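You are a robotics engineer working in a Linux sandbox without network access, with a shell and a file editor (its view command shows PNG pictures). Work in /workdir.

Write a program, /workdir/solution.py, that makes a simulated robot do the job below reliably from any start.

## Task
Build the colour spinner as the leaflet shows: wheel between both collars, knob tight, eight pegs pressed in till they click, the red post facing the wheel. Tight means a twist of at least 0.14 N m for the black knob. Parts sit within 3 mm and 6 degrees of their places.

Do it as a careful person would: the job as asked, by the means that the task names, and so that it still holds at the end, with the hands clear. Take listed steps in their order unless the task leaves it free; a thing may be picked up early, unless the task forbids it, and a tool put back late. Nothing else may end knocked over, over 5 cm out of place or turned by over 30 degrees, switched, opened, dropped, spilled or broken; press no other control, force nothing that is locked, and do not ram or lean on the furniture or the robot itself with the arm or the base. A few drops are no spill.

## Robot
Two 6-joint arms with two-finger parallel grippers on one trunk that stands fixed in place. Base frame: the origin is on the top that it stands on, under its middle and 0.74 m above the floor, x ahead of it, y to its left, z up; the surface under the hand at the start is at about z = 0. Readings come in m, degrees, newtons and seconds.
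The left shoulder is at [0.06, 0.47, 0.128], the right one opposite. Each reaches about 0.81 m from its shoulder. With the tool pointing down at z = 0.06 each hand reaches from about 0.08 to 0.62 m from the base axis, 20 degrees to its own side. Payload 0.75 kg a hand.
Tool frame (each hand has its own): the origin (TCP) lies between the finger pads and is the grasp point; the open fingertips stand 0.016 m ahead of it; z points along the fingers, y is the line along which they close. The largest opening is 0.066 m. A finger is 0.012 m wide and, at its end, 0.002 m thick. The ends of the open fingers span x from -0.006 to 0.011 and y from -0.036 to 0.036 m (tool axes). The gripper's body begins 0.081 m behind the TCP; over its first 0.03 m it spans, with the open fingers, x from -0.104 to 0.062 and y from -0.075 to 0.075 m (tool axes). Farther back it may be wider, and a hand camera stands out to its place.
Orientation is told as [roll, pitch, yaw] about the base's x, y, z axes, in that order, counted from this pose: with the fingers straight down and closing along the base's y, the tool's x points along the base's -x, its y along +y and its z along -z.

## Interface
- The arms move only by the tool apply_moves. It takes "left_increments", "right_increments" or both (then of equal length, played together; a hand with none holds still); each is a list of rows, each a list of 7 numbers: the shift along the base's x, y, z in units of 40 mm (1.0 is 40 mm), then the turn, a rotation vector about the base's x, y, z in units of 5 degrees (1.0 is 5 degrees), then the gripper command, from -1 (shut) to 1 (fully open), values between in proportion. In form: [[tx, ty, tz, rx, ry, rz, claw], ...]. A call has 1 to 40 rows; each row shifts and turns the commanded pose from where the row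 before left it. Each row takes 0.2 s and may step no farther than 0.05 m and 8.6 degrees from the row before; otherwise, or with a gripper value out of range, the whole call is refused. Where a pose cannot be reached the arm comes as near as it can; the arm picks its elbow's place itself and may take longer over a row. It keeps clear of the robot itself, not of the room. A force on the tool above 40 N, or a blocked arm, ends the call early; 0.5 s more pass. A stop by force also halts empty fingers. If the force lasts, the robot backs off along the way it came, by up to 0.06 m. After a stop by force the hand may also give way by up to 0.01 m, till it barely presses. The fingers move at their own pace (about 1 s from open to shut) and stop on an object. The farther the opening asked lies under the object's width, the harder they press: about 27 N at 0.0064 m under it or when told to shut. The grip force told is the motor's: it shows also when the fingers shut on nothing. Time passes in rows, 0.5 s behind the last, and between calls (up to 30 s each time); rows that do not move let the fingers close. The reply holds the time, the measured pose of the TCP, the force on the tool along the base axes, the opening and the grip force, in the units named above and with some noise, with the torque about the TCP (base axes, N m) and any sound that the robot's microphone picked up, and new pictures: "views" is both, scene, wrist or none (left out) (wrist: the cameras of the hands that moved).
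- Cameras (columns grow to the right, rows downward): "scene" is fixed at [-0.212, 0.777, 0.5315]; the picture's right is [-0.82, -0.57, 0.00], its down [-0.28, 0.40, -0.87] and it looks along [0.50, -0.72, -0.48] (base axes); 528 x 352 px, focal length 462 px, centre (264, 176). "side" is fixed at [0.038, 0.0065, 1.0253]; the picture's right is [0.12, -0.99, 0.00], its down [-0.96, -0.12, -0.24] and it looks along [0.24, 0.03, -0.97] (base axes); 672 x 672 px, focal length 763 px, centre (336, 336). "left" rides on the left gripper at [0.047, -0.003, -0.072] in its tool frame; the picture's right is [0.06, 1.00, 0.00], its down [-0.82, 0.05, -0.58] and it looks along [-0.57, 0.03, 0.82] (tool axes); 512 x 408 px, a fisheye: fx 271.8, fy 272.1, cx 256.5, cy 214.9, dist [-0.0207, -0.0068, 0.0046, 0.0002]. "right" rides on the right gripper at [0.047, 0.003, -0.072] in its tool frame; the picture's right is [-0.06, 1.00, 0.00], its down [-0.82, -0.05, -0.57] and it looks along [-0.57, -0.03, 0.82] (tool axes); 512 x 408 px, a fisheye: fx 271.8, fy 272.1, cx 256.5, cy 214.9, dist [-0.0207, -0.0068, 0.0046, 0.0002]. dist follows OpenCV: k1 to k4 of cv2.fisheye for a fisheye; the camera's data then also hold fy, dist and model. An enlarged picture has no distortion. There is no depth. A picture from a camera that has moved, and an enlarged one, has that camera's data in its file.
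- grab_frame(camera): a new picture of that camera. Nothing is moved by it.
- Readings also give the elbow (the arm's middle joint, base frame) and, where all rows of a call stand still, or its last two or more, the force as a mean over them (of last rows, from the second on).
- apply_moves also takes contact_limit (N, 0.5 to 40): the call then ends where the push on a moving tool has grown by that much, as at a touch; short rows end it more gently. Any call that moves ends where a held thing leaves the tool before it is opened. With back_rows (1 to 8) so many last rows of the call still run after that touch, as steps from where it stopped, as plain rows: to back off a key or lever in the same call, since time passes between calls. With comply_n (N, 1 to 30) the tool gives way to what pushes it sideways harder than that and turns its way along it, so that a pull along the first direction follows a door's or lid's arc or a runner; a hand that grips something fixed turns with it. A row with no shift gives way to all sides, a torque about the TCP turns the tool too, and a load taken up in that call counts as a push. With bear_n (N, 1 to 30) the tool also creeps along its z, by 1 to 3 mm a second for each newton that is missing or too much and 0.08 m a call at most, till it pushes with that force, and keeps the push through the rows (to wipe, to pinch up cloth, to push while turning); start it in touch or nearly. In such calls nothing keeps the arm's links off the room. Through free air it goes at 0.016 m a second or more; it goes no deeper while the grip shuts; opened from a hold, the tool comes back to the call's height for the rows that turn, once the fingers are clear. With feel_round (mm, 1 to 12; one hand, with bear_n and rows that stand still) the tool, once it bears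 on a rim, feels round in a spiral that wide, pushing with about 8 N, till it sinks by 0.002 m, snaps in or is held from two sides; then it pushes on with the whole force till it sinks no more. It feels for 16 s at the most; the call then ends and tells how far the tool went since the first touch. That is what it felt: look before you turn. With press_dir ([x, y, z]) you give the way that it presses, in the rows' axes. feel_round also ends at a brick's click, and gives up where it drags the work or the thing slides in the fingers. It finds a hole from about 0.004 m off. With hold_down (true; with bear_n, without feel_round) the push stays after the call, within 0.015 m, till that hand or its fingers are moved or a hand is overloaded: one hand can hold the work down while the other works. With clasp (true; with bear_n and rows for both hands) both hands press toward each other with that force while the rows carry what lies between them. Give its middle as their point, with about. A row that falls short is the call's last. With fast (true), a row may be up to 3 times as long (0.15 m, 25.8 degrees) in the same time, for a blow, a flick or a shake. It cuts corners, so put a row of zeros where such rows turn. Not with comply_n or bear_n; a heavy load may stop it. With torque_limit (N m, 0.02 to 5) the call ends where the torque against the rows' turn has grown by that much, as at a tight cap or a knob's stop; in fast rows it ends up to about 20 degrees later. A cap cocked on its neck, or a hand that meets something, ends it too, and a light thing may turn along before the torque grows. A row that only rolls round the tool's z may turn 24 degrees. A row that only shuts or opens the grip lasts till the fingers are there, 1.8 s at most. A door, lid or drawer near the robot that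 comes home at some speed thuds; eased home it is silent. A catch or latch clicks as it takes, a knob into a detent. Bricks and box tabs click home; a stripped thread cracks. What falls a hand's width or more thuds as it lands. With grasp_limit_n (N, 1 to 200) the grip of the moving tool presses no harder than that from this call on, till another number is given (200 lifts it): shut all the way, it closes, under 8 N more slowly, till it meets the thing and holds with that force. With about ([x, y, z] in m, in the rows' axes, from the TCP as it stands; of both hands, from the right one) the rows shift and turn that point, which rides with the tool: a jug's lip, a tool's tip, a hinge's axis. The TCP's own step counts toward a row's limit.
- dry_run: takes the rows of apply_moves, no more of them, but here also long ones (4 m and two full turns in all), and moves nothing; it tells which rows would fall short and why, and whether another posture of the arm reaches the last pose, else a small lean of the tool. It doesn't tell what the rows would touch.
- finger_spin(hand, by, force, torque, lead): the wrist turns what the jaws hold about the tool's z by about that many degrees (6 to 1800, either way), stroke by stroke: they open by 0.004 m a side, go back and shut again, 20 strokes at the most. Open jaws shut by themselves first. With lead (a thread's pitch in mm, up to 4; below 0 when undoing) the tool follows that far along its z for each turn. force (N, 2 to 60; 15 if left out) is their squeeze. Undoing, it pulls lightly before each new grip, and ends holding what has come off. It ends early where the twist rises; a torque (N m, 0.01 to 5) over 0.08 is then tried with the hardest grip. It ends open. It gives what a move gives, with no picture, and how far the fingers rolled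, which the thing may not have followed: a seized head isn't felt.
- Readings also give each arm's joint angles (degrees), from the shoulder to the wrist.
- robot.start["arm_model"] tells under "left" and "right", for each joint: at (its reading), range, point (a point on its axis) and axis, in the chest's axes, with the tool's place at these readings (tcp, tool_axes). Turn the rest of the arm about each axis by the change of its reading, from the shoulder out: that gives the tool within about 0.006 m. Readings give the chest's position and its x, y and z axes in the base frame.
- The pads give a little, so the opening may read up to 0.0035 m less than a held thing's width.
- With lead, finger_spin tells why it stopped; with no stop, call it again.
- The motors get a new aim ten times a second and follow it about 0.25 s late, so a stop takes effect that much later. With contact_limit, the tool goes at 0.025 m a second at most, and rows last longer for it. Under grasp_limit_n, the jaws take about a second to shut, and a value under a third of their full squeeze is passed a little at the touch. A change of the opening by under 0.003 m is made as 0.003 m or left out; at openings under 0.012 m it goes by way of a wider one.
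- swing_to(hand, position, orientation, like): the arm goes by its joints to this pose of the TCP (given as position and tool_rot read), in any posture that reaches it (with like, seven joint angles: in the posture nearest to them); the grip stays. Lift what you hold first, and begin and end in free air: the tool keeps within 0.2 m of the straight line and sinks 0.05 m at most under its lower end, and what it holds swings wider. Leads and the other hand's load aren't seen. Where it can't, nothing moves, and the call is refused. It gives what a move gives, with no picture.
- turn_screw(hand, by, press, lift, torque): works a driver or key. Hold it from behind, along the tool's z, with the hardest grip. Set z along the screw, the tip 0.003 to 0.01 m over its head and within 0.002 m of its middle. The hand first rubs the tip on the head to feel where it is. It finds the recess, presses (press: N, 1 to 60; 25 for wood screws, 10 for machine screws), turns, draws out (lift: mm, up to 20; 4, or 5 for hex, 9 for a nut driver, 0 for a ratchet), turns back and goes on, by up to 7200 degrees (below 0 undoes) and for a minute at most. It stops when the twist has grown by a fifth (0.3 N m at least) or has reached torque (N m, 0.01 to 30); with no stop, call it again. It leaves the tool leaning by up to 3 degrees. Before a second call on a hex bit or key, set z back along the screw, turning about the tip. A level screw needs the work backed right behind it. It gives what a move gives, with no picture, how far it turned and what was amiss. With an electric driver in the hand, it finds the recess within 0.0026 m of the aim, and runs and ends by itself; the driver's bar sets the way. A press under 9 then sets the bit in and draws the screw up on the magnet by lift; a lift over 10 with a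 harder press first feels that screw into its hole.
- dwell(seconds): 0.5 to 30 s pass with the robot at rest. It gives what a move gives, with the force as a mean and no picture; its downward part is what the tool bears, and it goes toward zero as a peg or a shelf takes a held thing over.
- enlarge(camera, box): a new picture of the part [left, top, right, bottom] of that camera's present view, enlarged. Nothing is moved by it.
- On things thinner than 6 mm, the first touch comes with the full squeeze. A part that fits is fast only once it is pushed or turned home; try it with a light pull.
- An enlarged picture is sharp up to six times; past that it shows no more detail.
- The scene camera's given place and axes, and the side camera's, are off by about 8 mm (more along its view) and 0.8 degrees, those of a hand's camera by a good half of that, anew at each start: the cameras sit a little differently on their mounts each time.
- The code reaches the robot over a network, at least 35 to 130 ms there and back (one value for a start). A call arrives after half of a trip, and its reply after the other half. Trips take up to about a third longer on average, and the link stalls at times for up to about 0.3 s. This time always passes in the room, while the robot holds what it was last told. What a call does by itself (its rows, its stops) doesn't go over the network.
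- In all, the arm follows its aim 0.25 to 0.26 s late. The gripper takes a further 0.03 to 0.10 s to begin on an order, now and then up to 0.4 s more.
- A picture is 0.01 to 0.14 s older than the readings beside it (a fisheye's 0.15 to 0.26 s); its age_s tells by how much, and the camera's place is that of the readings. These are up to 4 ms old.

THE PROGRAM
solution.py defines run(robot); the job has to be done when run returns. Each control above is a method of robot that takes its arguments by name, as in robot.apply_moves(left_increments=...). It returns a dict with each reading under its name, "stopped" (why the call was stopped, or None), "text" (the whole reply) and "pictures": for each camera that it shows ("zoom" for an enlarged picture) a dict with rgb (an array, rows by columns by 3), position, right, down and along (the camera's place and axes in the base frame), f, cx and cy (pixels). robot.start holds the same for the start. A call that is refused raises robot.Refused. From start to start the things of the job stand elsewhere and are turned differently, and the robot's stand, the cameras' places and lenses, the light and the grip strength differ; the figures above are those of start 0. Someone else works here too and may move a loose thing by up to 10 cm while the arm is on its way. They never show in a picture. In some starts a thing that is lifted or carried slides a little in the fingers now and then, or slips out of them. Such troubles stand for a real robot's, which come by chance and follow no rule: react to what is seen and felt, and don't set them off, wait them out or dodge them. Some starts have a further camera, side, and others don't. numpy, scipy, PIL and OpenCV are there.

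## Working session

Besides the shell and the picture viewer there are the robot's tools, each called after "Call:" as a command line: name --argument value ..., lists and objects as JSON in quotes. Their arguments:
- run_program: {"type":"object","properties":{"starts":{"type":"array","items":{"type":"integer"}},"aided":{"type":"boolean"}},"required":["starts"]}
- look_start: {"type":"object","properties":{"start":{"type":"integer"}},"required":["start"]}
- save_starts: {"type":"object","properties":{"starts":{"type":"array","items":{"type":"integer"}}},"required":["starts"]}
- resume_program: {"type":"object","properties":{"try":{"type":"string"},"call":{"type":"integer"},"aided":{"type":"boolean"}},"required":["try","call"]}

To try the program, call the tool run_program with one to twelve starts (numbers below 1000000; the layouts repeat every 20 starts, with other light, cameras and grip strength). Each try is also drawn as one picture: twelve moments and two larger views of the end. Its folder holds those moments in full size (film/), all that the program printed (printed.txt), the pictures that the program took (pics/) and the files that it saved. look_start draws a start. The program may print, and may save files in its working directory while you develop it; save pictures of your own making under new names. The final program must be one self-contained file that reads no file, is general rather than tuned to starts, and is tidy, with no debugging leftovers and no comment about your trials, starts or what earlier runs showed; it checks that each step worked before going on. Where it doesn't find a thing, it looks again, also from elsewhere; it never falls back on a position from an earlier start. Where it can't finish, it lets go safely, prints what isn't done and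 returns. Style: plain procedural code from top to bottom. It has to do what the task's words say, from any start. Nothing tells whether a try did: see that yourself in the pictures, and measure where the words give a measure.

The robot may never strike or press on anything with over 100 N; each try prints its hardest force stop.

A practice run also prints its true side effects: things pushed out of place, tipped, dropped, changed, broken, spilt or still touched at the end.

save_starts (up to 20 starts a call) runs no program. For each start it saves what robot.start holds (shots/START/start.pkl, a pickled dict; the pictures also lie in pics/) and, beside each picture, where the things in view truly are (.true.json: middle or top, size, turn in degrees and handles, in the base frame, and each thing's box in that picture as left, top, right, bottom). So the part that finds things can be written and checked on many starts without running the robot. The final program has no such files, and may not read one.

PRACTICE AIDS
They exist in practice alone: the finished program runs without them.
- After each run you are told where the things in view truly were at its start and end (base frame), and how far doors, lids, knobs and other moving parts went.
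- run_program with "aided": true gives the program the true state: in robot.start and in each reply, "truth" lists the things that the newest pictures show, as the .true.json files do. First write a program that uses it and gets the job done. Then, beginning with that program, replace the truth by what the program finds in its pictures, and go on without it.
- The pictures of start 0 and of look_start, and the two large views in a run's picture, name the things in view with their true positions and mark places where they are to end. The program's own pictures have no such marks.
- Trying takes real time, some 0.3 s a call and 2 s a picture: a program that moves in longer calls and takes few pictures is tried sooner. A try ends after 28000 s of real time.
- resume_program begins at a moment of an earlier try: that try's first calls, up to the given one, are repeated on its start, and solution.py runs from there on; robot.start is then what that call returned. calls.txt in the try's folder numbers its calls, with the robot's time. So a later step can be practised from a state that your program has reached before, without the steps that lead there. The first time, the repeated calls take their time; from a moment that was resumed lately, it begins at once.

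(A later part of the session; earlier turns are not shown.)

```bash
cd /workdir; sed -n 170,345p src/h_steps.py | cut -c1-170; ls runs/052_start627/pics | grep png | sed 's/.png//; s/_left/L/; s/_right/R/' | tr '\n' ' ' | cut -c1-1300
```

```text
    part_with(side)
    tight = screw_down(side)
    let_go(side)
    require(tight and seated('knob', 'wheel', KNOB_SEAT, side), 'the knob is not tight')


def off_station(number):
    """How far the wheel has to turn anticlockwise to bring this hole nearest to the right shoulder."""
    wheel = things['wheel']
    return wrap(heading(SHOULDER['right'] - wheel[:3, 3]) - heading(wheel[:, 0]) - number * 45 * DEG)


def nearest_hole(numbers):
    return min(numbers, key=lambda number: abs(off_station(number)))


def turn_wheel():
    """Turns the wheel on by one hole, with the nearest fitted peg between the right hand's open fingers."""
    number = nearest_hole(job['pegs'])
    turn = off_station(number - 1)

    def at(share, height, lean, swing):
        point = carry(things['wheel'] @ flat(0, 0, height, share * turn), hole(number))
        return flat(*point) @ grasp('peg', azimuth('right', point) + swing * DEG, lean * DEG)

    slant = max(((lean, swing) for lean in range(15, 46, 5) for swing in range(0, 46, 15)),
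                key=lambda slant: min(ease('right', at(share, 0.02, *slant)) for share in (0, 1)) - sum(slant) / 300)
    LOG('TURN', turn / DEG, slant)  #DEV
    park('left')
    shot = look('right', *route('right', at(0, 0.04, *slant)), (at(0, 0.03, *slant), SLOW),
                opening=PARTS['peg']['width'] + 0.008)
    require(follow(shot, 'wheel', close=True), 'the wheel is not where it was')
    move('right', *[(at(share, 0.004, *slant), 0.006) for share in np.linspace(0, 1.07, 7)], push=0, rest=2)
    move('right', (at(1, 0.04, *slant), 0.008), push=0)
    things['wheel'] = things['wheel'] @ flat(0, 0, 0, turn)


def count_pegs():
    """Looks at the wheel, and strikes out the pegs whose holes show dark and open."""
    shot = locate('wheel', 'right')
    for number in list(job['pegs']):
        frame = things['wheel'] @ flat(*hole(number))
        spots = carry(frame, np.vstack([circle((0, 0, 0), 0.0015, 8)[0], circle((0, 0, 0), 0.005, 8)[0]]))
        brightness = sample(shot['tints'], project(shot, carry(inv(camera(shot)), spots))[None])[0, :, 2]
        LOG('   peg', number, '%.2f %.2f' % (brightness[8:].mean() - brightness[:8].mean(), coloured(shot, 'peg', frame)))  #DEV
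        dark = visible(shot, spots).all() and brightness[:8].mean() < brightness[8:].mean() - 0.6
        if dark and coloured(shot, 'peg', frame) < 0.3:
            job['pegs'].remove(number)


def press_in(side, goal):
    """Sets the held peg's pin down on its hole and presses. Returns whether the peg snapped in."""
    job['snapped'], start, bias = False, true_pose(side), arms[side]['bias']
    ahead = flat(0, 0, 0, facing(goal))[:3, 0]
    gap = (goal - start)[:3, 3]
    keep_lead(side)
    move(side, (pose(ahead * (ahead @ gap - 0.0006) + UP * (gap[2] + 0.005)) @ start, 0.003), push=0)
    LOG('  LAND', 0.6, 0, carry(flat(0, 0, 0, -heading(ahead)), (true_pose(side) - goal)[:3, 3]) * 1000, arms[side]['force'])  #DEV
    seat = raised(true_pose(side), (goal - true_pose(side))[2, 3])
    for push, highest in ((4, 1), (8, 0.0053), (12, 0.0036), (15, 0.0036), (18, 0)):
        move(side, (seat, SLOW), push=push, rest=1)
        LOG('  PRESS', push, carry(flat(0, 0, 0, -heading(ahead)), (true_pose(side) - goal)[:3, 3]) * 1000, arms[side]['force'], job['snapped'])  #DEV
        if job['snapped'] or (true_pose(side) - seat)[2, 3] > highest:
            break
    move(side, (raised(true_pose(side), 0.001), SLOW), push=0, rest=1)
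    arms[side]['bias'] = bias
    return job['snapped']


def add_peg(number):
    """Fits a peg in this hole of the wheel."""
    place = flat(*hole(number), number * 45 * DEG)
    side = fetch('peg', 'wheel', place, 'right')
    for aside in ASIDE:
        if press_in(side, hover(side, 'wheel', place @ flat(*aside), 0.018, 0.00045)):
            job['pegs'].append(number)
            LOG('SNAP', aside * 1000)  #DEV
            let_go(side)
            job['left_at'] = None
            return
        move(side, (raised(true_pose(side), 0.015), SLOW), push=0)
        regain_aim(side)
    arms[side]['held']['sure'] = False
    raise Trouble('the peg does not snap in')


def add_pegs(count):
    """Goes on until the wheel is seen to have so many pegs."""
    for _ in range(12):
        count_pegs()
        if len(job['pegs']) >= count:
            return
        number = nearest_hole(open_holes())
        if holding() or abs(off_station(number)) < 25 * DEG:
            add_peg(number)
            if len(job['pegs']) == count < 8:
                return
        else:
            turn_wheel()
    raise Trouble('the wheel does not turn')


def add_post():
    """Presses the post into its socket, with the pointer toward the wheel."""
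    if seated('post', 'base', POST_SEAT, 'right') and not holding():
        return
    side = fetch('post', 'base', POST_SEAT)
    goal = hover(side, 'base', POST_SEAT, 0.023, 0.0007)
    require(lower(side, goal, [0.008]) < 0.012, 'the post does not enter its socket')
    for push in (8, 14):
        move(side, (goal, SLOW), push=push, rest=2)
        LOG('  POST', push, (true_pose(side) - goal)[:3, 3] * 1000, arms[side]['force']); TRUTH(side, 'post')  #DEV
    move(side, (true_pose(side), SLOW), push=0, rest=1)
    let_go(side)
    require(seated('post', 'base', POST_SEAT, side), 'the post is not seated')


def clear_hands():
    """Sets down whatever is still held, and takes both hands away."""
    for side, arm in arms.items():
        if arm['held']:
            put_back(side)
    for side in arms:
        park(side)


STEPS = [('finding the parts', survey),
         ('the lower collar', add_collar, 'base', COLLAR_SEAT),
         ('the wheel', add_wheel),
         ('the upper collar', add_collar, 'wheel', TOP_COLLAR_SEAT),
         ('the knob', add_knob),
         *[(f'peg {count}', add_pegs, count) for count in range(1, 9)],
         ('the red post', add_post)]


def recover():
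    """Brings both hands up into free air, open unless they hold a part."""
    job['upset'] = True
    for side, arm in arms.items():
        arm['bias'] = np.zeros(6)
        if not (arm['held'] and grips(side, arm['held']['way']['width'])):
            part_with(side)
            move(side, opening=min(max(arm['opening'], 0.012) + SPREAD, FULL_OPENING), rest=3, push=0)
        if lift_needed(side, true_pose(side)) > 0:
            move(side, (raised(true_pose(side), lift_needed(side, true_pose(side))), 0.008), push=0)
        regain_aim(side)


def attempt(step, *arguments):
    """Tries a step several times. Returns whether it got done."""
    for count in range(6):
        try:
            if count or step is clear_hands:
                recover()
            step(*arguments)
            return True
        except (Trouble, job['robot'].Refused) as trouble:
            print(f'Trouble: {trouble}.')
            LOG('TROUBLE', trouble)  #DEV
    return False


def run(robot):
    begin(robot)
    job['robot'] = COUNTED(robot)  #DEV
    if STATE: RESTORE(robot)  #DEV
    CHECK(job['done'])  #DEV
    while job['done'] < len(STEPS) and attempt(*STEPS[job['done']][1:]):
        job.update(done=job['done'] + 1, left_at=None, upset=False)
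        CHECK(job['done'])  #DEV
    attempt(clear_hands)
    FLUSH()  #DEV
    missing = [step[0] for step in STEPS[job['done']:]]
    print('Not done: ' + ', '.join(missing) + '.' if missing else 'The colour spinner is built.')
000L 000R 000_scene 000_side 003R 004R 006R 007L 009L 010L 012L 013L 015L 018R 019R 020R 024R 025R 028R 029R 031R 032R 039R 042L 043L 045L 046L 049L 053R 056R 063L 065L 067R 069R 070R 072R 074R 075R 077R 078R 084R 086L 089R 090R 092R 094R 095R 097R 103L 104L 105L 108L 109L 110L 202L 204R 206R 208R 209R 211R 212R 213R 215R 216R 222R 223R 224R 230R 232R 233R 240R 241R 244R 246R 247R 248R 250R 251R 252R 253R 254R 262R 263R 266R 267R 268R 270R 272R 273R 274R 275R 276R 277R 284R 285R 294R 295R 298R 299R 300R 302R 304R 305R 306R 307R 308R 309R 317R 318R 322R 323R 324R 325R 327R 328R 329R 330R 331R 333R 341R 342R 345R 346R 347R 348R 351R 352R 353R 354R 355R 362R 369R 370R 378R 379R 380R 387R 388R 395R 396R 397R 398R 406R 407R 417L 423R 424R 426R 427R 429R 430R 431R 432R 439R 440R 443R 444R 445R 447R 449R 450R 451R 452R 460R 461R 464R 465R 466R 467R 470R 471R 472R 473R 474R 481R 482R 489R 490R 497R 498R 506R 507R 515R 516R 517R 518R 519R 521R 522R 523R 524R 531R 
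```

View /workdir/runs/052_start627/film.png

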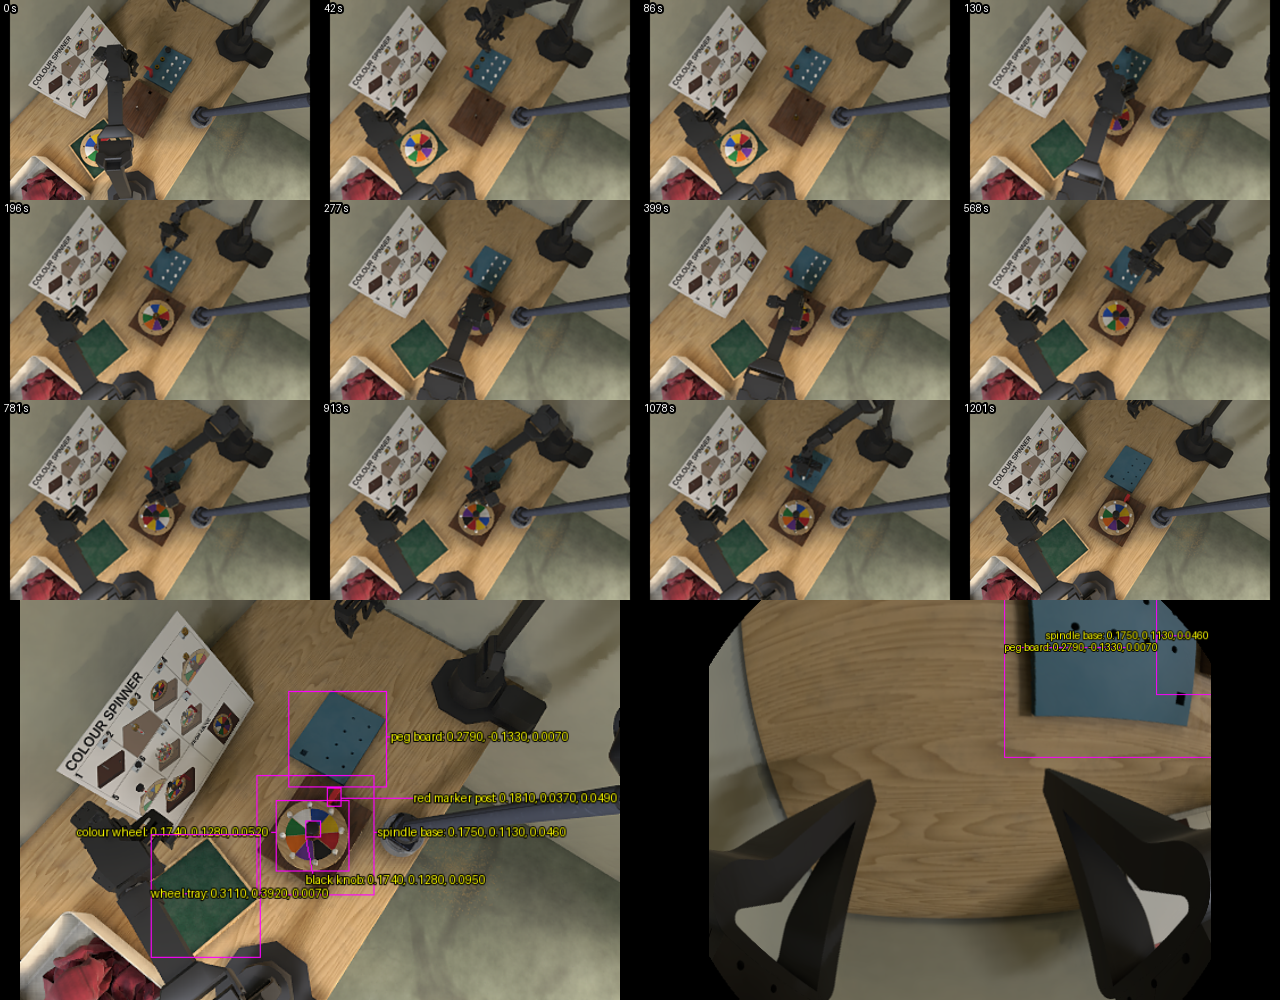

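```bash
cd /workdir; P=runs/052_start627/pics; python3 mont.py m627.png 6 260 $(for n in 346 348 351 353 355 362 369 370 380 388 398 406 407; do echo $P/${n}_right.png; done) $P/417_left.png $(for n in 423 424 426 427 429 430 431 432 439 440 443 447 449 452 460 461; do echo $P/${n}_right.png; done); sed -n 44,58p src/d_motion.py | cut -c1-150; grep -n "snapped" src/*.py | cut -c1-170; sed -n 590,624p src/g_hands.py | cut -c1-150
```

```text
    slopes = np.array([(true_pose(side, tool, step) - tool)[:3, 3] / 1e-5 for step in 1e-5 * np.eye(12)])
    return inv(inv(doubt) + slopes @ slopes.T / 0.003**2)


def note(reply):
    """Takes in a reply's readings and sounds."""
    heard = reply['text'].partition('heard:')[2].split('\n')[0]
    job['snapped'] = (job['snapped'] or 'snap' in heard or 'click' in heard) and 'pop' not in heard
    for side, arm in arms.items():
        arm.update(reading=tool_reading(reply, side), opening=reply[side + '_grip_width'],
                   angles=list(reply[side + '_joint angles']))
        arm.update(squeeze=reply[side + '_grip_force'], force=np.array(reply[side + '_contact_force']), moment=np.array(reply[side + '_moment']))  #DE
    return reply


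src/d_motion.py:27:    job.update(robot=robot, doubt=np.zeros((42, 42)), done=0, mounted=False, snapped=False,
src/d_motion.py:51:    job['snapped'] = (job['snapped'] or 'snap' in heard or 'click' in heard) and 'pop' not in heard
src/h_steps.py:221:    """Sets the held peg's pin down on its hole and presses. Returns whether the peg snapped in."""
src/h_steps.py:222:    job['snapped'], start, bias = False, true_pose(side), arms[side]['bias']
src/h_steps.py:231:        LOG('  PRESS', push, carry(flat(0, 0, 0, -heading(ahead)), (true_pose(side) - goal)[:3, 3]) * 1000, arms[side]['force'], job['snapped'])  #DEV
src/h_steps.py:232:        if job['snapped'] or (true_pose(side) - seat)[2, 3] > highest:
src/h_steps.py:236:    return job['snapped']
def put_down(side, anchor, place):
    """Sets the held part on a place from where it can be taken again."""
    if arms[side]['held']['kind'] in ('peg', 'post') and upright(place):
        lower(side, hover(side, anchor, place, 0.017, 0.0007), [0.004, 0])
    else:
        move(side, (hover(side, anchor, place, 0.012, 0.003), SLOW), push=0)
    let_go(side)


def put_back(side):
    """Sets the held part down where it was taken."""
    origin = arms[side]['held']['origin']
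    park(other(side))
    move(side, *route(side, raised(origin, 0.04)), *settle(raised(origin, 0.016)))
    lower(side, origin, [0.003, 0])
    let_go(side)


def fetch(kind, anchor, place, favourite=None):
    """Gets a part into a hand that can fit it at a place on the anchor. Returns that hand."""
    for _ in range(4):
        if not holding():
            pick(kind, find_way(kind, things[anchor] @ place, favourite))
        side, held = next((side, arm['held']) for side, arm in arms.items() if arm['held'])
        relay = held['way']['relay']
        target = things[relay[0]] @ relay[1] if relay else things[anchor] @ place
        score, held['turn'] = putting(kind, held['way'], held['pose'], target)
        LOG('   putting %.2f' % score)  #DEV
        if score < -0.8 or not held['sure']:
            put_back(side)
        elif relay:
            put_down(side, *relay)
        else:
            return side
    raise Trouble(f'the {kind} cannot be brought to its place')
```

View /workdir/m627.png

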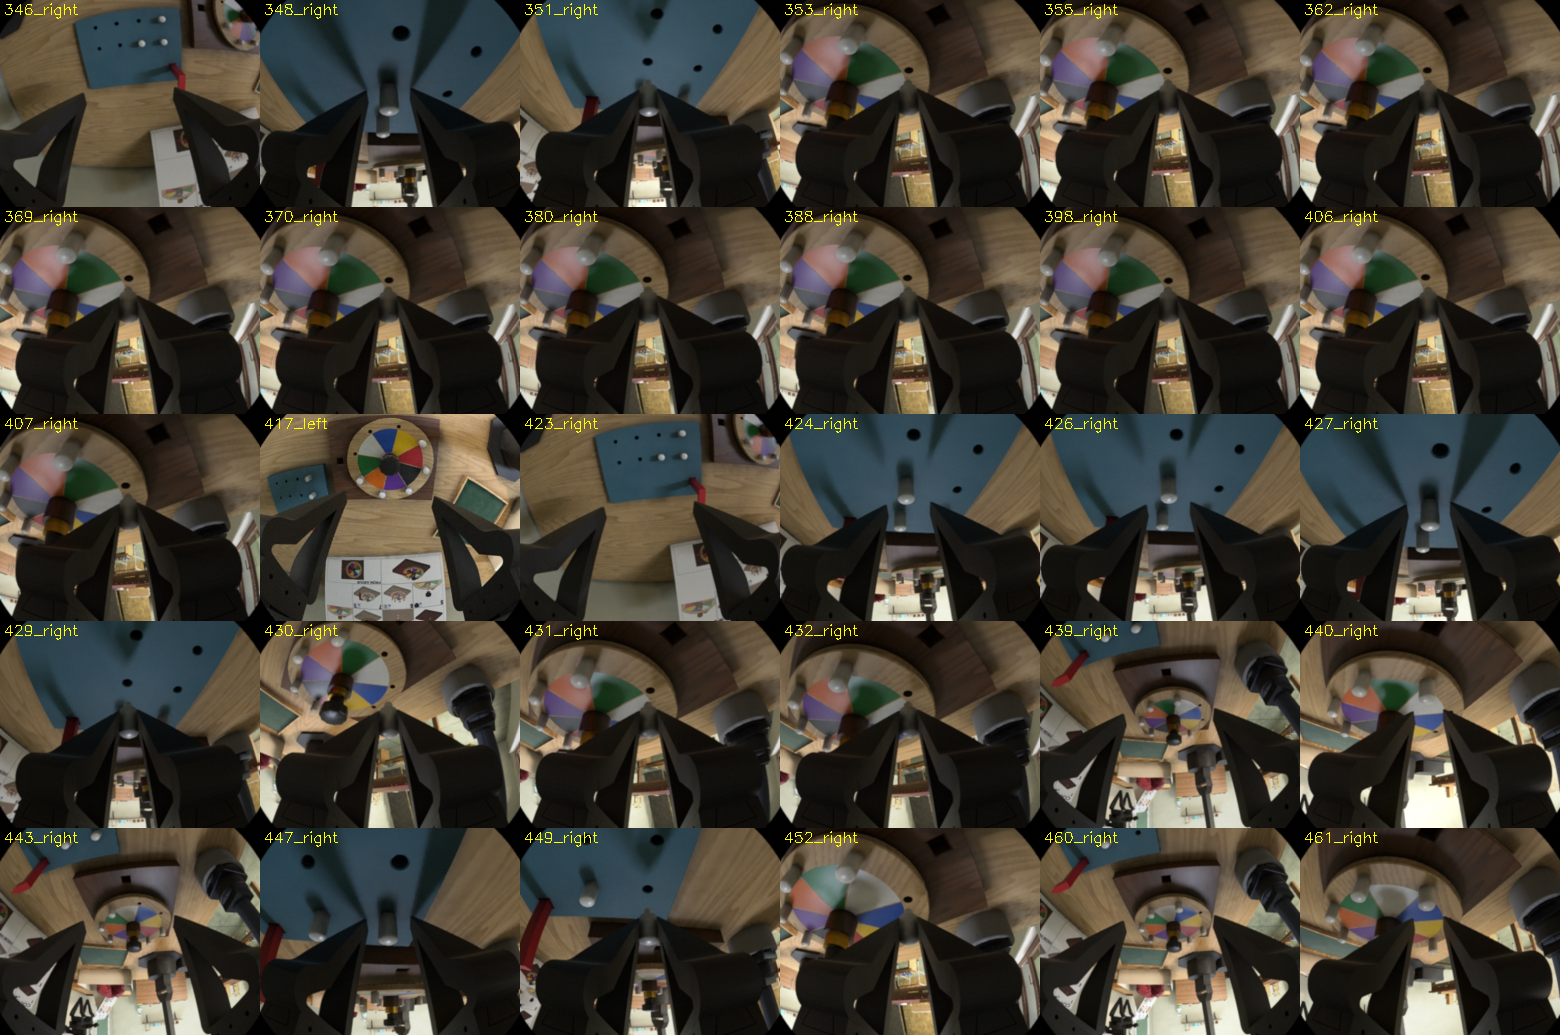

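```bash
cd /workdir; P=runs/052_start627/pics; python3 mont.py m627.png 4 390 $(for n in 211 216 224 233 240 241 244 254 262 263 497 507 515 516 524 531; do echo $P/${n}_right.png; done); sed -n 170,225p runs/052_start627/calls.txt | awk '{printf "%s:%s ", $1,$2}'; echo; sed -n 571,589p src/g_hands.py | cut -c1-150; sed -n 141,184p src/d_motion.py | cut -c1-170; grep -rh "heard" runs/0[34]*/printed.txt | sed 's/.*heard/heard/' | cut -c1-110 | sed 's/[0-9.]\+/N/g' | sort | uniq -c | sort -rn | head -20
```

```text
170:497.8 171:499.8 172:502.6 173:506.5 174:509.5 175:512.0 176:514.4 177:516.1 178:517.3 179:518.5 180:519.4 181:520.8 182:523.2 183:525.7 184:528.1 185:529.7 186:530.9 187:532.1 188:533.1 189:534.6 190:536.8 191:539.3 192:541.7 193:543.3 194:544.5 195:545.5 196:546.5 197:548.3 198:550.2 199:553.7 200:557.5 201:563.2 202:564.8 203:568.0 204:571.9 205:579.0 206:581.9 207:583.9 208:586.7 209:590.5 210:593.7 211:596.2 212:598.6 213:600.2 214:601.4 215:602.4 216:603.4 217:605.0 218:607.0 219:610.2 220:613.6 221:618.1 222:619.7 223:622.5 224:626.4 225:633.1 
def part_with(side):
    """Notes where the held part has left the hand."""
    if arms[side]['held']:
        job['left_at'] = held_pose(side)[:3, 3]
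        if arms[side]['held']['kind'] == 'wheel':
            things['wheel'] = flat(*job['left_at'][:2], TRAY_FLOOR, heading(held_pose(side)[:, 0]))
            forget('wheel')
    arms[side]['held'] = None


def let_go(side, rise=0.05):
    """Opens the fingers and lifts the hand."""
    held = arms[side]['held']
    part_with(side)
    move(side, opening=held['way']['opening'] if held else PARTS['knob']['width'] + SPREAD, rest=4)
    move(side, (raised(true_pose(side), rise), 0.008), push=0)
    regain_aim(side)


def move(side, *legs, opening=None, rest=0, push=None, **options):
    """Moves the tool through true poses, each given with the length of its steps.

    The aims lead the joints by their sag and friction. What is still missing at the end of a
    move through free air is remembered and made up for in the next ones. A move that may touch
    something is given `push`: how hard it is to press down, in newtons.
    """
    arm = arms[side]
    arm['asked'] = arm['asked'] if opening is None else opening
    q, rows, free = joints(side, arm['reading']), [], push is None
    first = q  #DEV
    for goal, step in legs:
        target = wanted_joints(side, goal)
        origin, start, end = q, forward(side, q)[:3, 3], forward(side, target)[:3, 3]
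        count = int(max(norm(end - start), 0.25 * abs(target - q).max()) / step) + 1
        for share in np.arange(1, count + 1) / count:
            between = forward(side, origin + share * (target - origin))
            between[:3, 3] = start + share * (end - start)
            before, q = q, joints(side, between)
            arm['way'] = np.where(abs(q - before) * count > 0.05 * DEG, np.sign(q - before), arm['way'])
            if push:
                arm['way'][1:3] = 1
            sag, friction = slack(q)
            aims = q - sag + arm['way'] * friction + arm['bias'] + give(side, q, push or 0)
            rows += rows_to(side, forward(side, aims))
    rows += rows_to(side, arm['command']) * rest
    while rows:
        part, rows = rows[:40], rows[40:]
        wanted = {key: value for key, value in options.items() if key != 'views' or not rows}
        reply = note(job['robot'].apply_moves(**{side + '_increments': part}, **wanted))
        if reply['stopped']:
            LOG('STOP', reply['stopped'], SOUND(reply))  #DEV
            lose_aim(side)
            require(not free, reply['stopped'].partition(';')[0])
            return reply
        astray = free and arm['aim_known'] and not rows and norm((arm['reading'] - forward(side, q))[:3, 3]) > 0.025
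        if astray or 'out of reach' in reply['text']:
            LOG('SHORT', reply['text'])  #DEV
            lose_aim(side)
            raise Trouble(f'the {side} arm fell short')
    if free and legs and arm['aim_known'] and legs[-1][1] < FAST:
        arm['bias'] += 0.5 * np.clip(q - joints(side, arm['reading']), -DEG, DEG)
    LOG('  move', side[0], reply['clock'], true_pose(side)[:3, 3] * 1000, 'miss', (arm['reading'] - forward(side, q))[:3, 3] * 1000, (joints(side, arm['reading']) - q) / 
    return reply
```

View /workdir/m627.png

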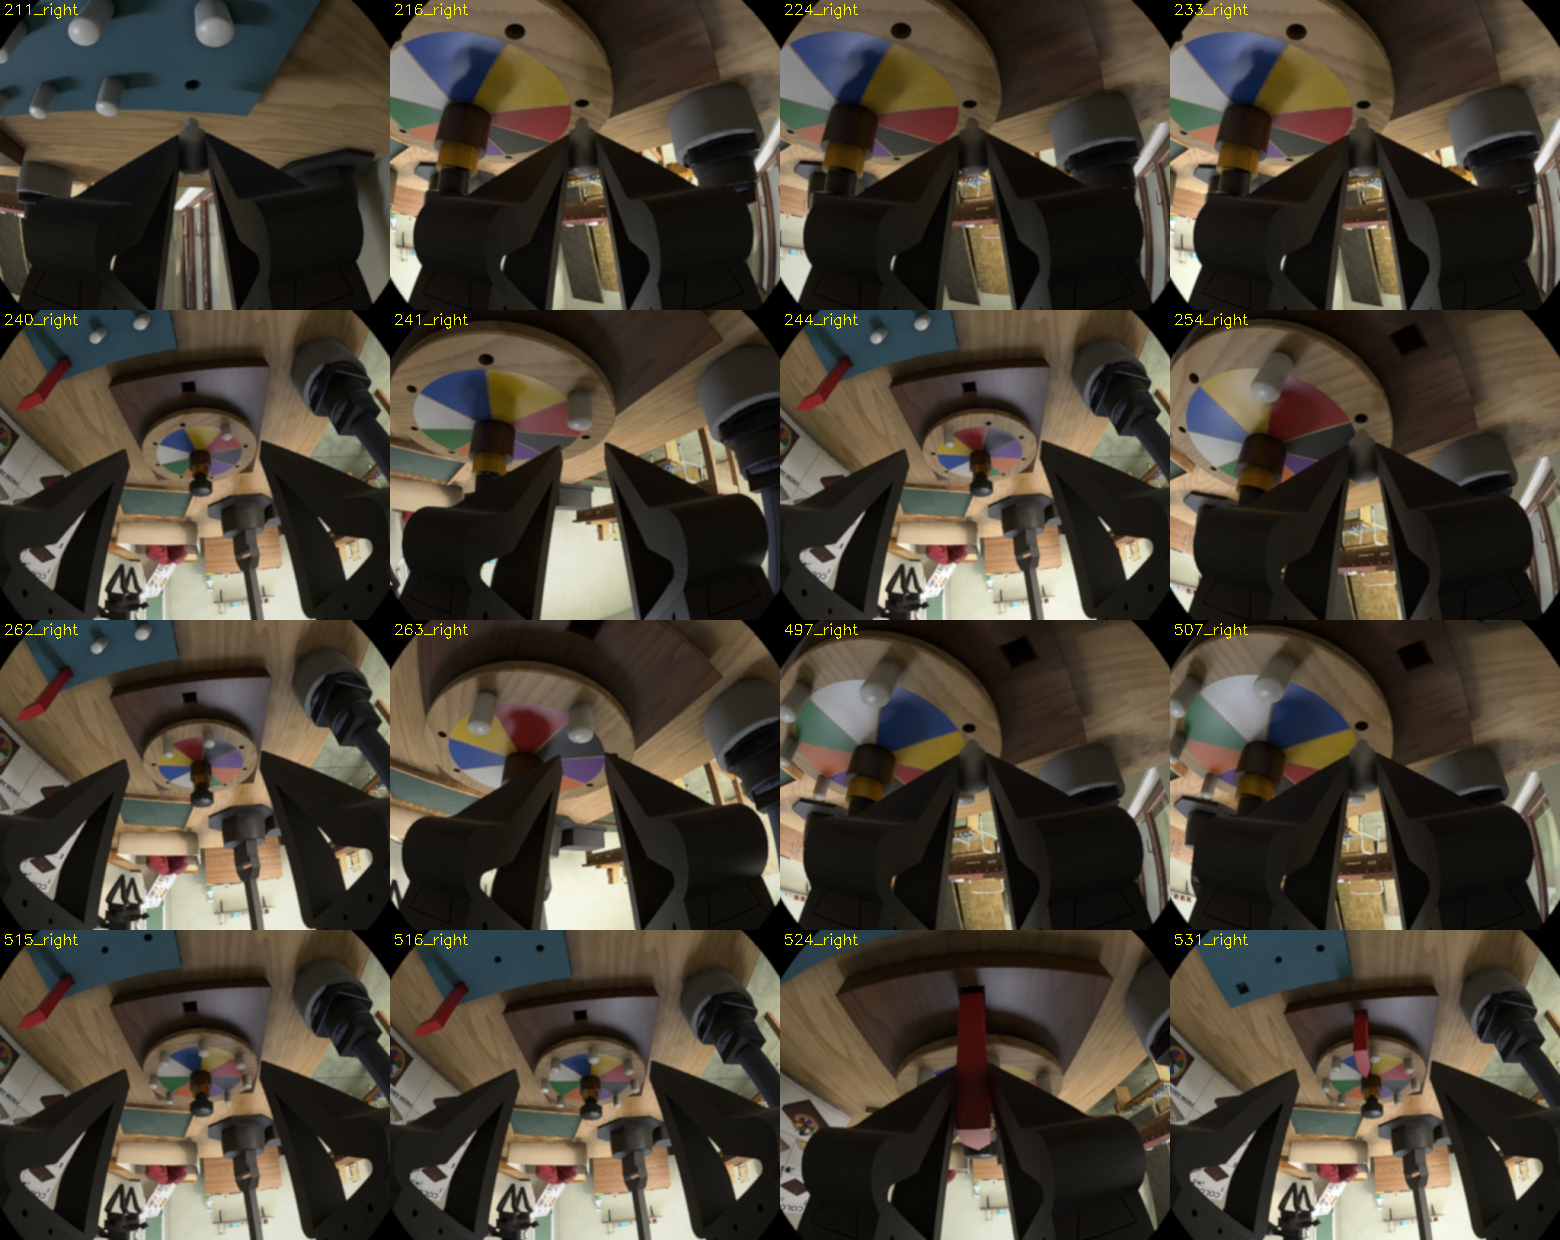

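```bash
cd /workdir; cat > solution.py <<'E'
def run(robot):
    print([line for line in robot.start['text'].split('\n') if 'heard' in line], robot.start['right_position'], robot.start['right_grip_width'])
E
grep -rhi "pop" runs/*/printed.txt runs/*/*.txt 2>/dev/null | cut -c1-200 | head; ls runs/048_start532/
```

```text
  move r 573.3 [288.8  67.  144.6] miss [-1.8  0.6 -1.4] [ 0.1  0.1  0.2  0.1 -0.1 -0.3] dq [  0.   -2.7 -10.4   0.1  13.1  -0.2] F [ 0.1 -0.1 -0.8] M [ 3.  4. -5.] lead [ 0.  -0.6 -0.9  0.1  0.4 -0.5
  move r 594.0 [246.8  94.8 145.3] miss [ 3.6 -1.  -0.7] [-0.4  0.1 -0.1  0.1  0.1  0. ] dq [  0.   -3.1 -10.1  -0.   13.2   0.1] F [ 0.7  0.1 -1.4] M [ 2. -1.  3.] lead [-0.  -0.7 -0.8  0.1  0.3  0.1
  move r 613.0 [343.6  74.2 143.7] miss [ 2.  -1.9 -2.3] [-0.1  0.1  0.1 -0.3  0.1 -0.5] dq [  0.   -1.1 -13.4  -0.   14.6   0. ] F [-2.3 -5.2 -1.2] M [5. 2. 3.] lead [-0.2  1.1 -1.5  0.2  0.7 -0.3] w
  move r 770.7 [ 364.2 -321.2  196.8] miss [ 0.2 -1.2  0.8] [-0.3 -0.1 -0.   0.2  0.1 -0.2] dq [-45.6 -41.3  33.3  -0.5  29.6  27.6] F [ 0.1 -1.  -1.9] M [ 2. -4.  8.] lead [-0.1 -0.  -1.   0.   0.3  
  move r 542.2 [260.8 -23.3 145.1] miss [-1.4 -1.3 -0.8] [-0.1 -0.1  0.5  0.4  0.1 -0.5] dq [-0.  -6.4 -6.9 -7.1 10.1 11.3] F [ 0.2  0.5 -2.1] M [ 9. -2. -4.] lead [ 0.2 -0.6 -0.6 -0.1  0.1  0.7] w 0.
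  move r 568.8 [216.6   2.  145.7] miss [-0.2 -1.2 -0.3] [ 0.  -0.2  0.3 -0.2 -0.1  0.1] dq [ 0.  -6.3 -7.1 -6.8 10.4 10.7] F [-0.1  0.  -1.7] M [8. 0. 1.] lead [ 0.3 -0.5 -0.7 -0.1  0.3  0.6] w 0.011
  move r 591.8 [308.9  -7.5 146.4] miss [-0.2  0.   0.3] [ 0.1 -0.1  0.2 -0.4 -0.2  0.6] dq [  0.   -6.   -7.    7.9  11.1 -10.5] F [ 0.1  0.5 -2.9] M [ 1. -1. -3.] lead [-0.4 -0.7 -0.7  0.2  0.3 -0.5
  move r 689.5 [ 362.4 -319.4  193.9] miss [-1.6  0.6 -2.1] [-0.1  0.1  0.3  0.6 -0.  -0.3] dq [-24.  -34.8  16.2 -40.9  33.3 105.9] F [ 1.2  0.6 -0.1] M [ 8. -4.  3.] lead [-0.3 -0.5  0.4 -0.1 -0.1  
  move r 710.5 [251.7  59.1 146.2] miss [-0.5  0.6  0.2] [ 0.   0.1 -0.3  0.1  0.3 -0.2] dq [ 0.  -3.7 -9.2 -0.1 12.9  0.2] F [-0.7  0.2 -2.5] M [ 1. -2.  4.] lead [ 0.  -0.8 -0.3 -0.  -0.2  0. ] w 0.
heard: pop
calls.txt
film
film.png
log.txt
pics
printed.txt
replies.pkl
shot001.pkl
shot002.pkl
shot003.pkl
shot004.pkl
shot005.pkl
shot006.pkl
shot007.pkl
shot008.pkl
shot009.pkl
shot010.pkl
shot011.pkl
shot012.pkl
shot013.pkl
shot014.pkl
shot015.pkl
shot016.pkl
shot017.pkl
shot018.pkl
shot019.pkl
shot020.pkl
shot021.pkl
shot022.pkl
shot023.pkl
shot024.pkl
shot025.pkl
shot026.pkl
shot027.pkl
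shot028.pkl
shot029.pkl
shot030.pkl
shot031.pkl
shot032.pkl
shot033.pkl
shot034.pkl
shot035.pkl
shot036.pkl
shot037.pkl
shot038.pkl
shot039.pkl
shot040.pkl
shot041.pkl
shot042.pkl
shot043.pkl
shot044.pkl
shot045.pkl
shot046.pkl
shot047.pkl
shot048.pkl
shot049.pkl
shot050.pkl
shot051.pkl
shot052.pkl
shot053.pkl
shot054.pkl
shot055.pkl
shot056.pkl
shot057.pkl
shot058.pkl
shot059.pkl
shot060.pkl
shot061.pkl
shot062.pkl
shot063.pkl
shot064.pkl
shot065.pkl
shot066.pkl
shot067.pkl
shot068.pkl
shot069.pkl
shot070.pkl
shot071.pkl
shot072.pkl
shot073.pkl
shot074.pkl
shot075.pkl
shot076.pkl
shot077.pkl
shot078.pkl
shot079.pkl
shot080.pkl
shot081.pkl
shot082.pkl
shot083.pkl
shot084.pkl
shot085.pkl
shot086.pkl
shot087.pkl
shot088.pkl
shot089.pkl
shot090.pkl
shot091.pkl
shot092.pkl
shot093.pkl
shot094.pkl
shot095.pkl
shot096.pkl
shot097.pkl
shot098.pkl
shot099.pkl
shot100.pkl
shot101.pkl
shot102.pkl
shot103.pkl
shot104.pkl
shot105.pkl
shot106.pkl
shot107.pkl
shot108.pkl
shot109.pkl
shot110.pkl
shot111.pkl
shot112.pkl
shot113.pkl
shot114.pkl
shot115.pkl
shot116.pkl
shot117.pkl
shot118.pkl
shot119.pkl
shot120.pkl
shot121.pkl
shot122.pkl
shot123.pkl
shot124.pkl
shot125.pkl
shot126.pkl
shot127.pkl
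shot128.pkl
shot129.pkl
shot130.pkl
shot131.pkl
shot132.pkl
shot133.pkl
shot134.pkl
shot135.pkl
shot136.pkl
shot137.pkl
shot138.pkl
shot139.pkl
shot140.pkl
shot141.pkl
shot142.pkl
shot143.pkl
shot144.pkl
shot145.pkl
shot146.pkl
shot147.pkl
shot148.pkl
shot149.pkl
shot150.pkl
shot151.pkl
shot152.pkl
shot153.pkl
shot154.pkl
solution.py
state000.pkl
state011.pkl
state030.pkl
state053.pkl
state067.pkl
state161.pkl
state179.pkl
state217.pkl
state237.pkl
state266.pkl
state287.pkl
state307.pkl
state326.pkl
state347.pkl
state362.pkl
```

Call:
resume_program --try "052_start627" --call 197

```text
start 627: the program ran to its end; ended at 548 s after 0 calls; force stops 0; side effects: none; picture: runs/053_start627/film.png
truly, at the start (base frame, m): spindle base middle [0.271, 0.131, 0.046], turned -87.0 degrees; brass collar middle [0.33, -0.099, 0.02], turned -86.0 degrees; colour wheel middle [0.311, 0.392, 0.022], turned -104.0 degrees; brass collar middle [0.334, -0.153, 0.02], turned -86.0 degrees; red marker post middle [0.344, -0.041, 0.045], turned -176.0 degrees; black knob middle [0.338, -0.21, 0.028], turned -86.0 degrees; white peg middle [0.268, -0.065, 0.02], turned -86.0 degrees; white peg middle [0.271, -0.11, 0.02], turned -86.0 degrees; white peg middle [0.274, -0.155, 0.02], turned -86.0 degrees; white peg middle [0.277, -0.2, 0.02], turned -86.0 degrees; white peg middle [0.22, -0.069, 0.02], turned -86.0 degrees; white peg middle [0.223, -0.113, 0.02], turned -86.0 degrees; white peg middle [0.226, -0.158, 0.02], turned -86.0 degrees; white peg middle [0.229, -0.203, 0.02], turned -86.0 degrees; colour spinner leaflet middle [0.586, 0.133, 0.133], turned -81.0 degrees; peg board middle [0.282, -0.132, 0.007], turned -86.0 degrees
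truly, at the end (base frame, m): spindle base middle [0.175, 0.113, 0.046], turned -86.0 degrees; brass collar middle [0.174, 0.128, 0.074], turned -115.0 degrees; colour wheel middle [0.174, 0.128, 0.052], turned -165.0 degrees; brass collar middle [0.174, 0.128, 0.03], turned -158.0 degrees; red marker post middle [0.343, -0.04, 0.045], turned -176.0 degrees; black knob middle [0.174, 0.128, 0.095], turned -105.0 degrees; white peg middle [0.267, -0.065, 0.02], turned -86.0 degrees; white peg middle [0.27, -0.11, 0.02], turned -86.0 degrees; white peg middle [0.273, -0.155, 0.02], turned -86.0 degrees; white peg middle [0.276, -0.2, 0.02], turned -86.0 degrees; white peg middle [0.219, -0.068, 0.02], turned -86.0 degrees; white peg middle [0.222, -0.113, 0.02], turned -86.0 degrees; white peg middle [0.225, -0.158, 0.02], turned -86.0 degrees; white peg middle [0.139, 0.068, 0.052], turned -132.0 degrees; wheel tray middle [0.311, 0.392, 0.007], turned -104.0 degrees; peg board middle [0.281, -0.132, 0.007], turned -86.0 degrees
[] [0.1372, 0.0681, 0.0568] 0.0304
```

```bash
cd /workdir; cp cand_v052.py solution.py; wc -l solution.py; grep -rh "heard: pop" -B6 -A2 runs/*/log.txt runs/*/printed.txt 2>/dev/null | cut -c1-110 | tail -30; grep -l "pop" runs/*/log.txt | tr '\n' ' '
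```

```text
1904 solution.py
--
SNAP 1 0.005
  move r 913.1 [216.8  65.8  69.8] miss [-0.  -0.   0.2] [-0.   0.1 -0.1 -0.   0.2  0. ] dq [0. 0. 0. 0. 0. 0.
SHOT 146 right
   held peg 0.48 [ 0.6  0.2 -0.3] [-0.1 -1.8 -0. ] in tool [ 4.7 -0.1 21.3] world [217.1  66.4  48. ] [-0.1 -0
TROUBLE the peg is not seen in the fingers
  move l 914.4 [360.5 382.6 197.8] miss [0. 0. 0.] [0. 0. 0. 0. 0. 0.] dq [0. 0. 0. 0. 0. 0.] F [-0.4  0.   0.
  move r 917.0 [217.9  66.  145. ] miss [ 1.1  0.3 -1. ] [-0.1  0.5 -0.7 -0.1  0.6  0.2] dq [  0.   -2.6 -10.3
  move r 918.8 [216.4  35.1 184.5] miss [ 1.8  1.6 -1.9] [-0.1  0.7 -0.8 -0.1  0.5  0.1] dq [ -1.1 -12.3  13.3
SHOT 147 right
--
SNAP 2 0.005
  move r 1059.5 [176.9 107.4  69. ] miss [-0.  -0.2  0.1] [-0.   0.1 -0.2 -0.   0.2  0. ] dq [0. 0. 0. 0. 0. 0
SHOT 175 right
   held peg 0.50 [ 0.1 -0.1  0. ] [ 0.1 -0.7 -0. ] in tool [ 5.  -0.1 23.1] world [176.6 107.8  45.3] [-0.1 -0
TROUBLE the peg is not seen in the fingers
  move l 1060.8 [360.5 382.7 197.8] miss [0. 0. 0.] [0. 0. 0. 0. 0. 0.] dq [0. 0. 0. 0. 0. 0.] F [ 0.1 -0.1  0
  move r 1063.4 [178.7 105.2 145.1] miss [ 1.6 -2.2 -0.9] [-0.2 -0.6  1.2 -0.1 -0.4  0. ] dq [  0.    1.9 -18.
  move r 1066.3 [216.9  27.8 181.2] miss [ 1.  -4.4 -5.2] [-0.2 -0.6  1.9 -0.1 -1.1  0.1] dq [ -2.7 -28.1  41.
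SHOT 176 right
--
SNAP 0 0.005
  move r 701.0 [296.3  62.5  67.8] miss [-0.1  0.   0.4] [-0.  -0.  -0.   0.1  0.1 -0.1] dq [0. 0. 0. 0. 0. 0.
SHOT 108 right
   held peg 0.50 [ 0.6 -0.1 -0.2] [-0.  -0.8 -0. ] in tool [ 4.6  0.1 20.3] world [296.6  63.4  47. ] [ 0.1 -0
TROUBLE the peg is not seen in the fingers
  move l 702.5 [361.6 382.8 196.7] miss [0. 0. 0.] [0. 0. 0. 0. 0. 0.] dq [0. 0. 0. 0. 0. 0.] F [0.2 0.2 0. ] 
  move r 705.1 [295.4  62.7 142.2] miss [-1.   0.1 -3.8] [ 0.1  0.1  0.5 -0.  -0.4 -0.1] dq [  0.   -1.8 -11.7
  move r 707.0 [280.3  35.6 184.2] miss [ 0.5 -0.5 -2.2] [ 0.   0.2 -0.  -0.2  0.2 -0.1] dq [  1.2 -11.7  12.2
SHOT 109 right
runs/023_start11/log.txt runs/023_start14/log.txt runs/023_start17/log.txt runs/023_start2/log.txt runs/023_start4/log.txt runs/023_start8/log.txt 
```

```bash
cd /workdir; sed -n 40,135p src/g_hands.py | cut -c1-150; sed -n 136,162p src/g_hands.py | cut -c1-150; sed -n 524,550p src/g_hands.py | cut -c1-150; grep -n "^ASIDE\|^SPREAD" -A1 src/*.py | cut -c1-170
```

```text
            shown = in_view(arm['lens'], project(arm['lens'], carry(inv(tool @ arm['mount']), points))).mean()
            reach = ease(side, tool)
            score = min(reach, 5 * reach) + 2 * shown - 3 * back - 2 * height - 0.1 * abs(yaw)
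            options.append((score - 9 * (back < nearest), tool))
    return max(options, key=lambda option: option[0])


@cache
def hand_points(opening):
    """Points on the fingers, the gripper's body and its camera, in the tool's frame."""
    levels = np.arange(-80, 17, 4)
    low, high, inner, outer = (np.interp(levels, [-81, -45, -10, 16], marks) for marks in (
        [-31, -23, -10, -1], [28, 26, 14, 9], [8, 6, 2.6, 0], [45, 29, 13.4, 2]))
    finger = np.vstack([np.c_[low + share * (high - low), y, levels] for share in (0, 0.5, 1) for y in (inner, outer)])
    finger = finger / 1000 + [0, opening / 2, 0]
    body = [(x, y, -0.081) for x in np.linspace(-0.104, 0.062, 12) for y in np.linspace(-0.075, 0.075, 11)]
    lens = [(x, y, -0.062) for x in (0.04, 0.055, 0.07) for y in (-0.02, 0, 0.02)]
    return np.vstack([finger, finger * [1, -1, 1], body, lens])


def cylinders(points):
    """A row of upright cylinders, as x, y, radius and top, that covers a convex body."""
    corners = cv2.boxPoints(cv2.minAreaRect(np.float32(points[:, :2] * 1000))) / 1000
    short, long = sorted(corners[1:3] - corners[:2], key=norm)
    count = round(1.4 * norm(long) / norm(short))
    ticks = (np.arange(count) - (count - 1) / 2) / max(count - 1, 1) * (1 - norm(short) / norm(long))
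    return [(*(corners.mean(0) + tick * long), norm(short) / 2 + 0.001, points[:, 2].max()) for tick in ticks]


def obstacles(kind, part):
    """Cylinders round the trunk, the spindle and all small parts but the one at this pose.

    A post that has not been made out counts as standing on the board, facing all ways.
    """
    spindle = carry(things['base'], SPINDLE)
    found = [(0, 0, 0.06, 1)]
    if norm(spindle[:2] - part[:2, 3]) > 0.008:
        found.append((*spindle[:2], 0.016, 0.108))
    others = [(name, frame) for name, frames in job['loose'].items() for frame in frames]
    others += [('post', frame) for frame in sockets('post')[:4] if kind != 'post' and not job['loose']['post']]
    others += [('peg', things['wheel'] @ flat(*hole(k))) for k in job['pegs']]
    for name, frame in others:
        if norm((frame - part)[:2, 3]) > 0.008:
            found += [each for body in shown_bodies(name, upright(frame)) for each in cylinders(carry(frame, body))]
    return np.array(found)


def merit(side, tool, opening, around):
    """How well the hand can come down to a pose between the things around it."""
    reach = ease(side, tool) if abs(tool[2, 1]) < 0.45 and tool[2, 2] < -0.6 else -9
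    if reach < -0.5:
        return reach - 10
    reach = min(reach, ease(side, raised(tool, max(TRAVEL - tool[2, 3], 0.02))))
    points = carry(tool, hand_points(opening))
    beside = norm(points[:, None, :2] - around[:, :2], axis=2) - around[:, 2]
    room = np.maximum(beside, points[:, 2:] - around[:, 3]).min()
    clear = np.min([points[:, 2]] + [np.maximum(outside(name, points), points[:, 2] - top_of(name)) for name in things])
    free = min(1 - abs(tool[2, 1]), room / 0.008, clear / 0.002)
    return reach * free if min(reach, free) > 0 else min(reach, free)


def grasp(kind, spin, lean, pad=None):
    """The tool's pose in a part's frame: leaning off the part's axis, in a direction that is spun round it."""
    return grasp_pose(PARTS[kind]['grip'] * UP, spin, lean, pad or PARTS[kind]['pad'])


def holds(kind, part):
    """Groups of grasps, each group round the part's axis.

    A lying part can also be taken roughly, from any side, to be laid elsewhere. Such grasps have no lean.
    """
    width = PARTS[kind]['width']
    pad, spread = (None, SPREAD) if upright(part) else (FINGERTIPS, SPREAD_LYING)
    for lean in np.array(range(-20 * (kind == 'post'), 46, 5) if upright(part) else range(-180, 180, 5)) * DEG:
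        for spins in ALL_ROUND[::12 if upright(part) else 6, None] if kind == 'post' else [ALL_ROUND]:
            yield [dict(hold=grasp(kind, spin, lean, pad), spin=spin, lean=lean, width=width,
                        opening=width + spread, square=1) for spin in spins]
    for yaw in [] if upright(part) or kind == 'post' else ALL_ROUND + heading(part[:, 2]):
        across = carry(flat(0, 0, 0, -yaw), surface(kind, part))
        centre = carry(flat(0, 0, 0, yaw), (across.max(0) + across.min(0)) / 2)
        square = 1 - 0.6 * abs(np.sin(2 * (yaw - heading(part[:, 2]))))
        yield [dict(hold=inv(part) @ grasp_pose(centre, yaw, lean * DEG, FINGERTIPS), spin=0, lean=None,
                    opening=np.ptp(across[:, 1]) + spread, square=square) for lean in range(-40, 41, 10)]


def takings(kind, part):
    """For each hand, the best grasp of each group that it can take on a part."""
    around, found = obstacles(kind, part), []
    for group in holds(kind, part):
        for side in arms:
            ways = [dict(way, part=part, side=side, merit=merit(side, part @ way['hold'], way['opening'], around))
                    for way in group if (part @ way['hold'])[2, 2] < -0.69]
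            found += sorted(ways, key=lambda way: way['merit'])[-1:]
    return [dict(way, merit=way['merit'] * way['square']) for way in found if way['merit'] > -0.1]


def putting(kind, way, in_hand, target):
    """The merit of the best way round in which a hand can set a part at a target, and that turn."""
    around = obstacles(kind, target)
    return max((merit(way['side'], target @ flat(0, 0, 0, turn) @ inv(in_hand), way['opening'], around), turn)
               for turn in ([0] if kind == 'post' else ALL_ROUND))


def suits(kind, way, target, relay):
    """The knob and the wheel are fitted from straight above, and the post from behind its pointer."""
    if way['lean'] is None or abs(way['lean']) > 46 * DEG:
        return not upright(target)
    if kind == 'post':
        return relay or (way['spin'] == 0 and way['lean'] > -21 * DEG)
    return relay or way['lean'] == 0 or kind in ('collar', 'peg')


def best_way(kind, grasps, target, favourite=None, relay=None):
    """Of these grasps, the best one for bringing a part to a target: its place, or else a relay."""
    ways = [dict(merit=-9, worth=-9)]
    for way in grasps:
        if suits(kind, way, target, relay):
            merits = way['merit'], putting(kind, way, inv(way['hold']), target)[0]
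            awkward = 0.3 if way['lean'] is None else abs(way['lean'] / DEG - PARTS[kind]['lean']) / 500
            worth = min(merits) + 0.2 * max(merits) - awkward - 0.5 * (favourite == other(way['side']))
            ways.append(dict(way, merit=min(merits), worth=worth))
    return dict(max(ways, key=lambda way: way['worth']), relay=relay, detours=0)

def hover(side, anchor, place, height, tolerance, watcher=None):
    """Holds the part over its place on the anchor. Returns the tool's pose that puts it there."""
    held = arms[side]['held']

    def goal():
        return things[anchor] @ place @ flat(0, 0, 0, held['turn']) @ inv(held['pose'])

    def check(*legs, close=False):
        if watcher:
            move(side, *legs)
        shot = look(watcher) if watcher else look(side, *legs)
        see_held(shot, side)
        require(follow(shot, anchor, close) or anchor == 'board', f'the {anchor} is not where it was')

    if not watcher:
        park(other(side))
    if len(route(side, goal())) > 1:
        check(*route(side, raised(goal(), max(height + 0.02, lift_needed(side, goal())))))
    for count in range(5):
        check(*settle(raised(goal(), height)), close=not watcher)
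        miss = carry(flat(0, 0, 0, -facing(goal())), (held_pose(side) - things[anchor] @ place)[:3, 3])
        LOG('   hover miss', (miss - height * UP) * 1000)  #DEV
        if norm(miss[:2] * [0.5, 1]) < tolerance * (1 + count / 4):
            break
    return goal()


src/g_hands.py:6:SPREAD, SPREAD_LYING = 0.018, 0.008  # how much wider than a part the fingers open for it
src/g_hands.py-7-ALL_ROUND = np.arange(0, 360, 15) * DEG
--
src/h_steps.py:13:ASIDE = np.array([(0, 0), (0.5, -0.6), (-0.8, 0.4), (1.1, 0.6), (-0.5, -1.1), (0, 1.2), (1.5, -0.4)]) / 1000
src/h_steps.py-14-
```

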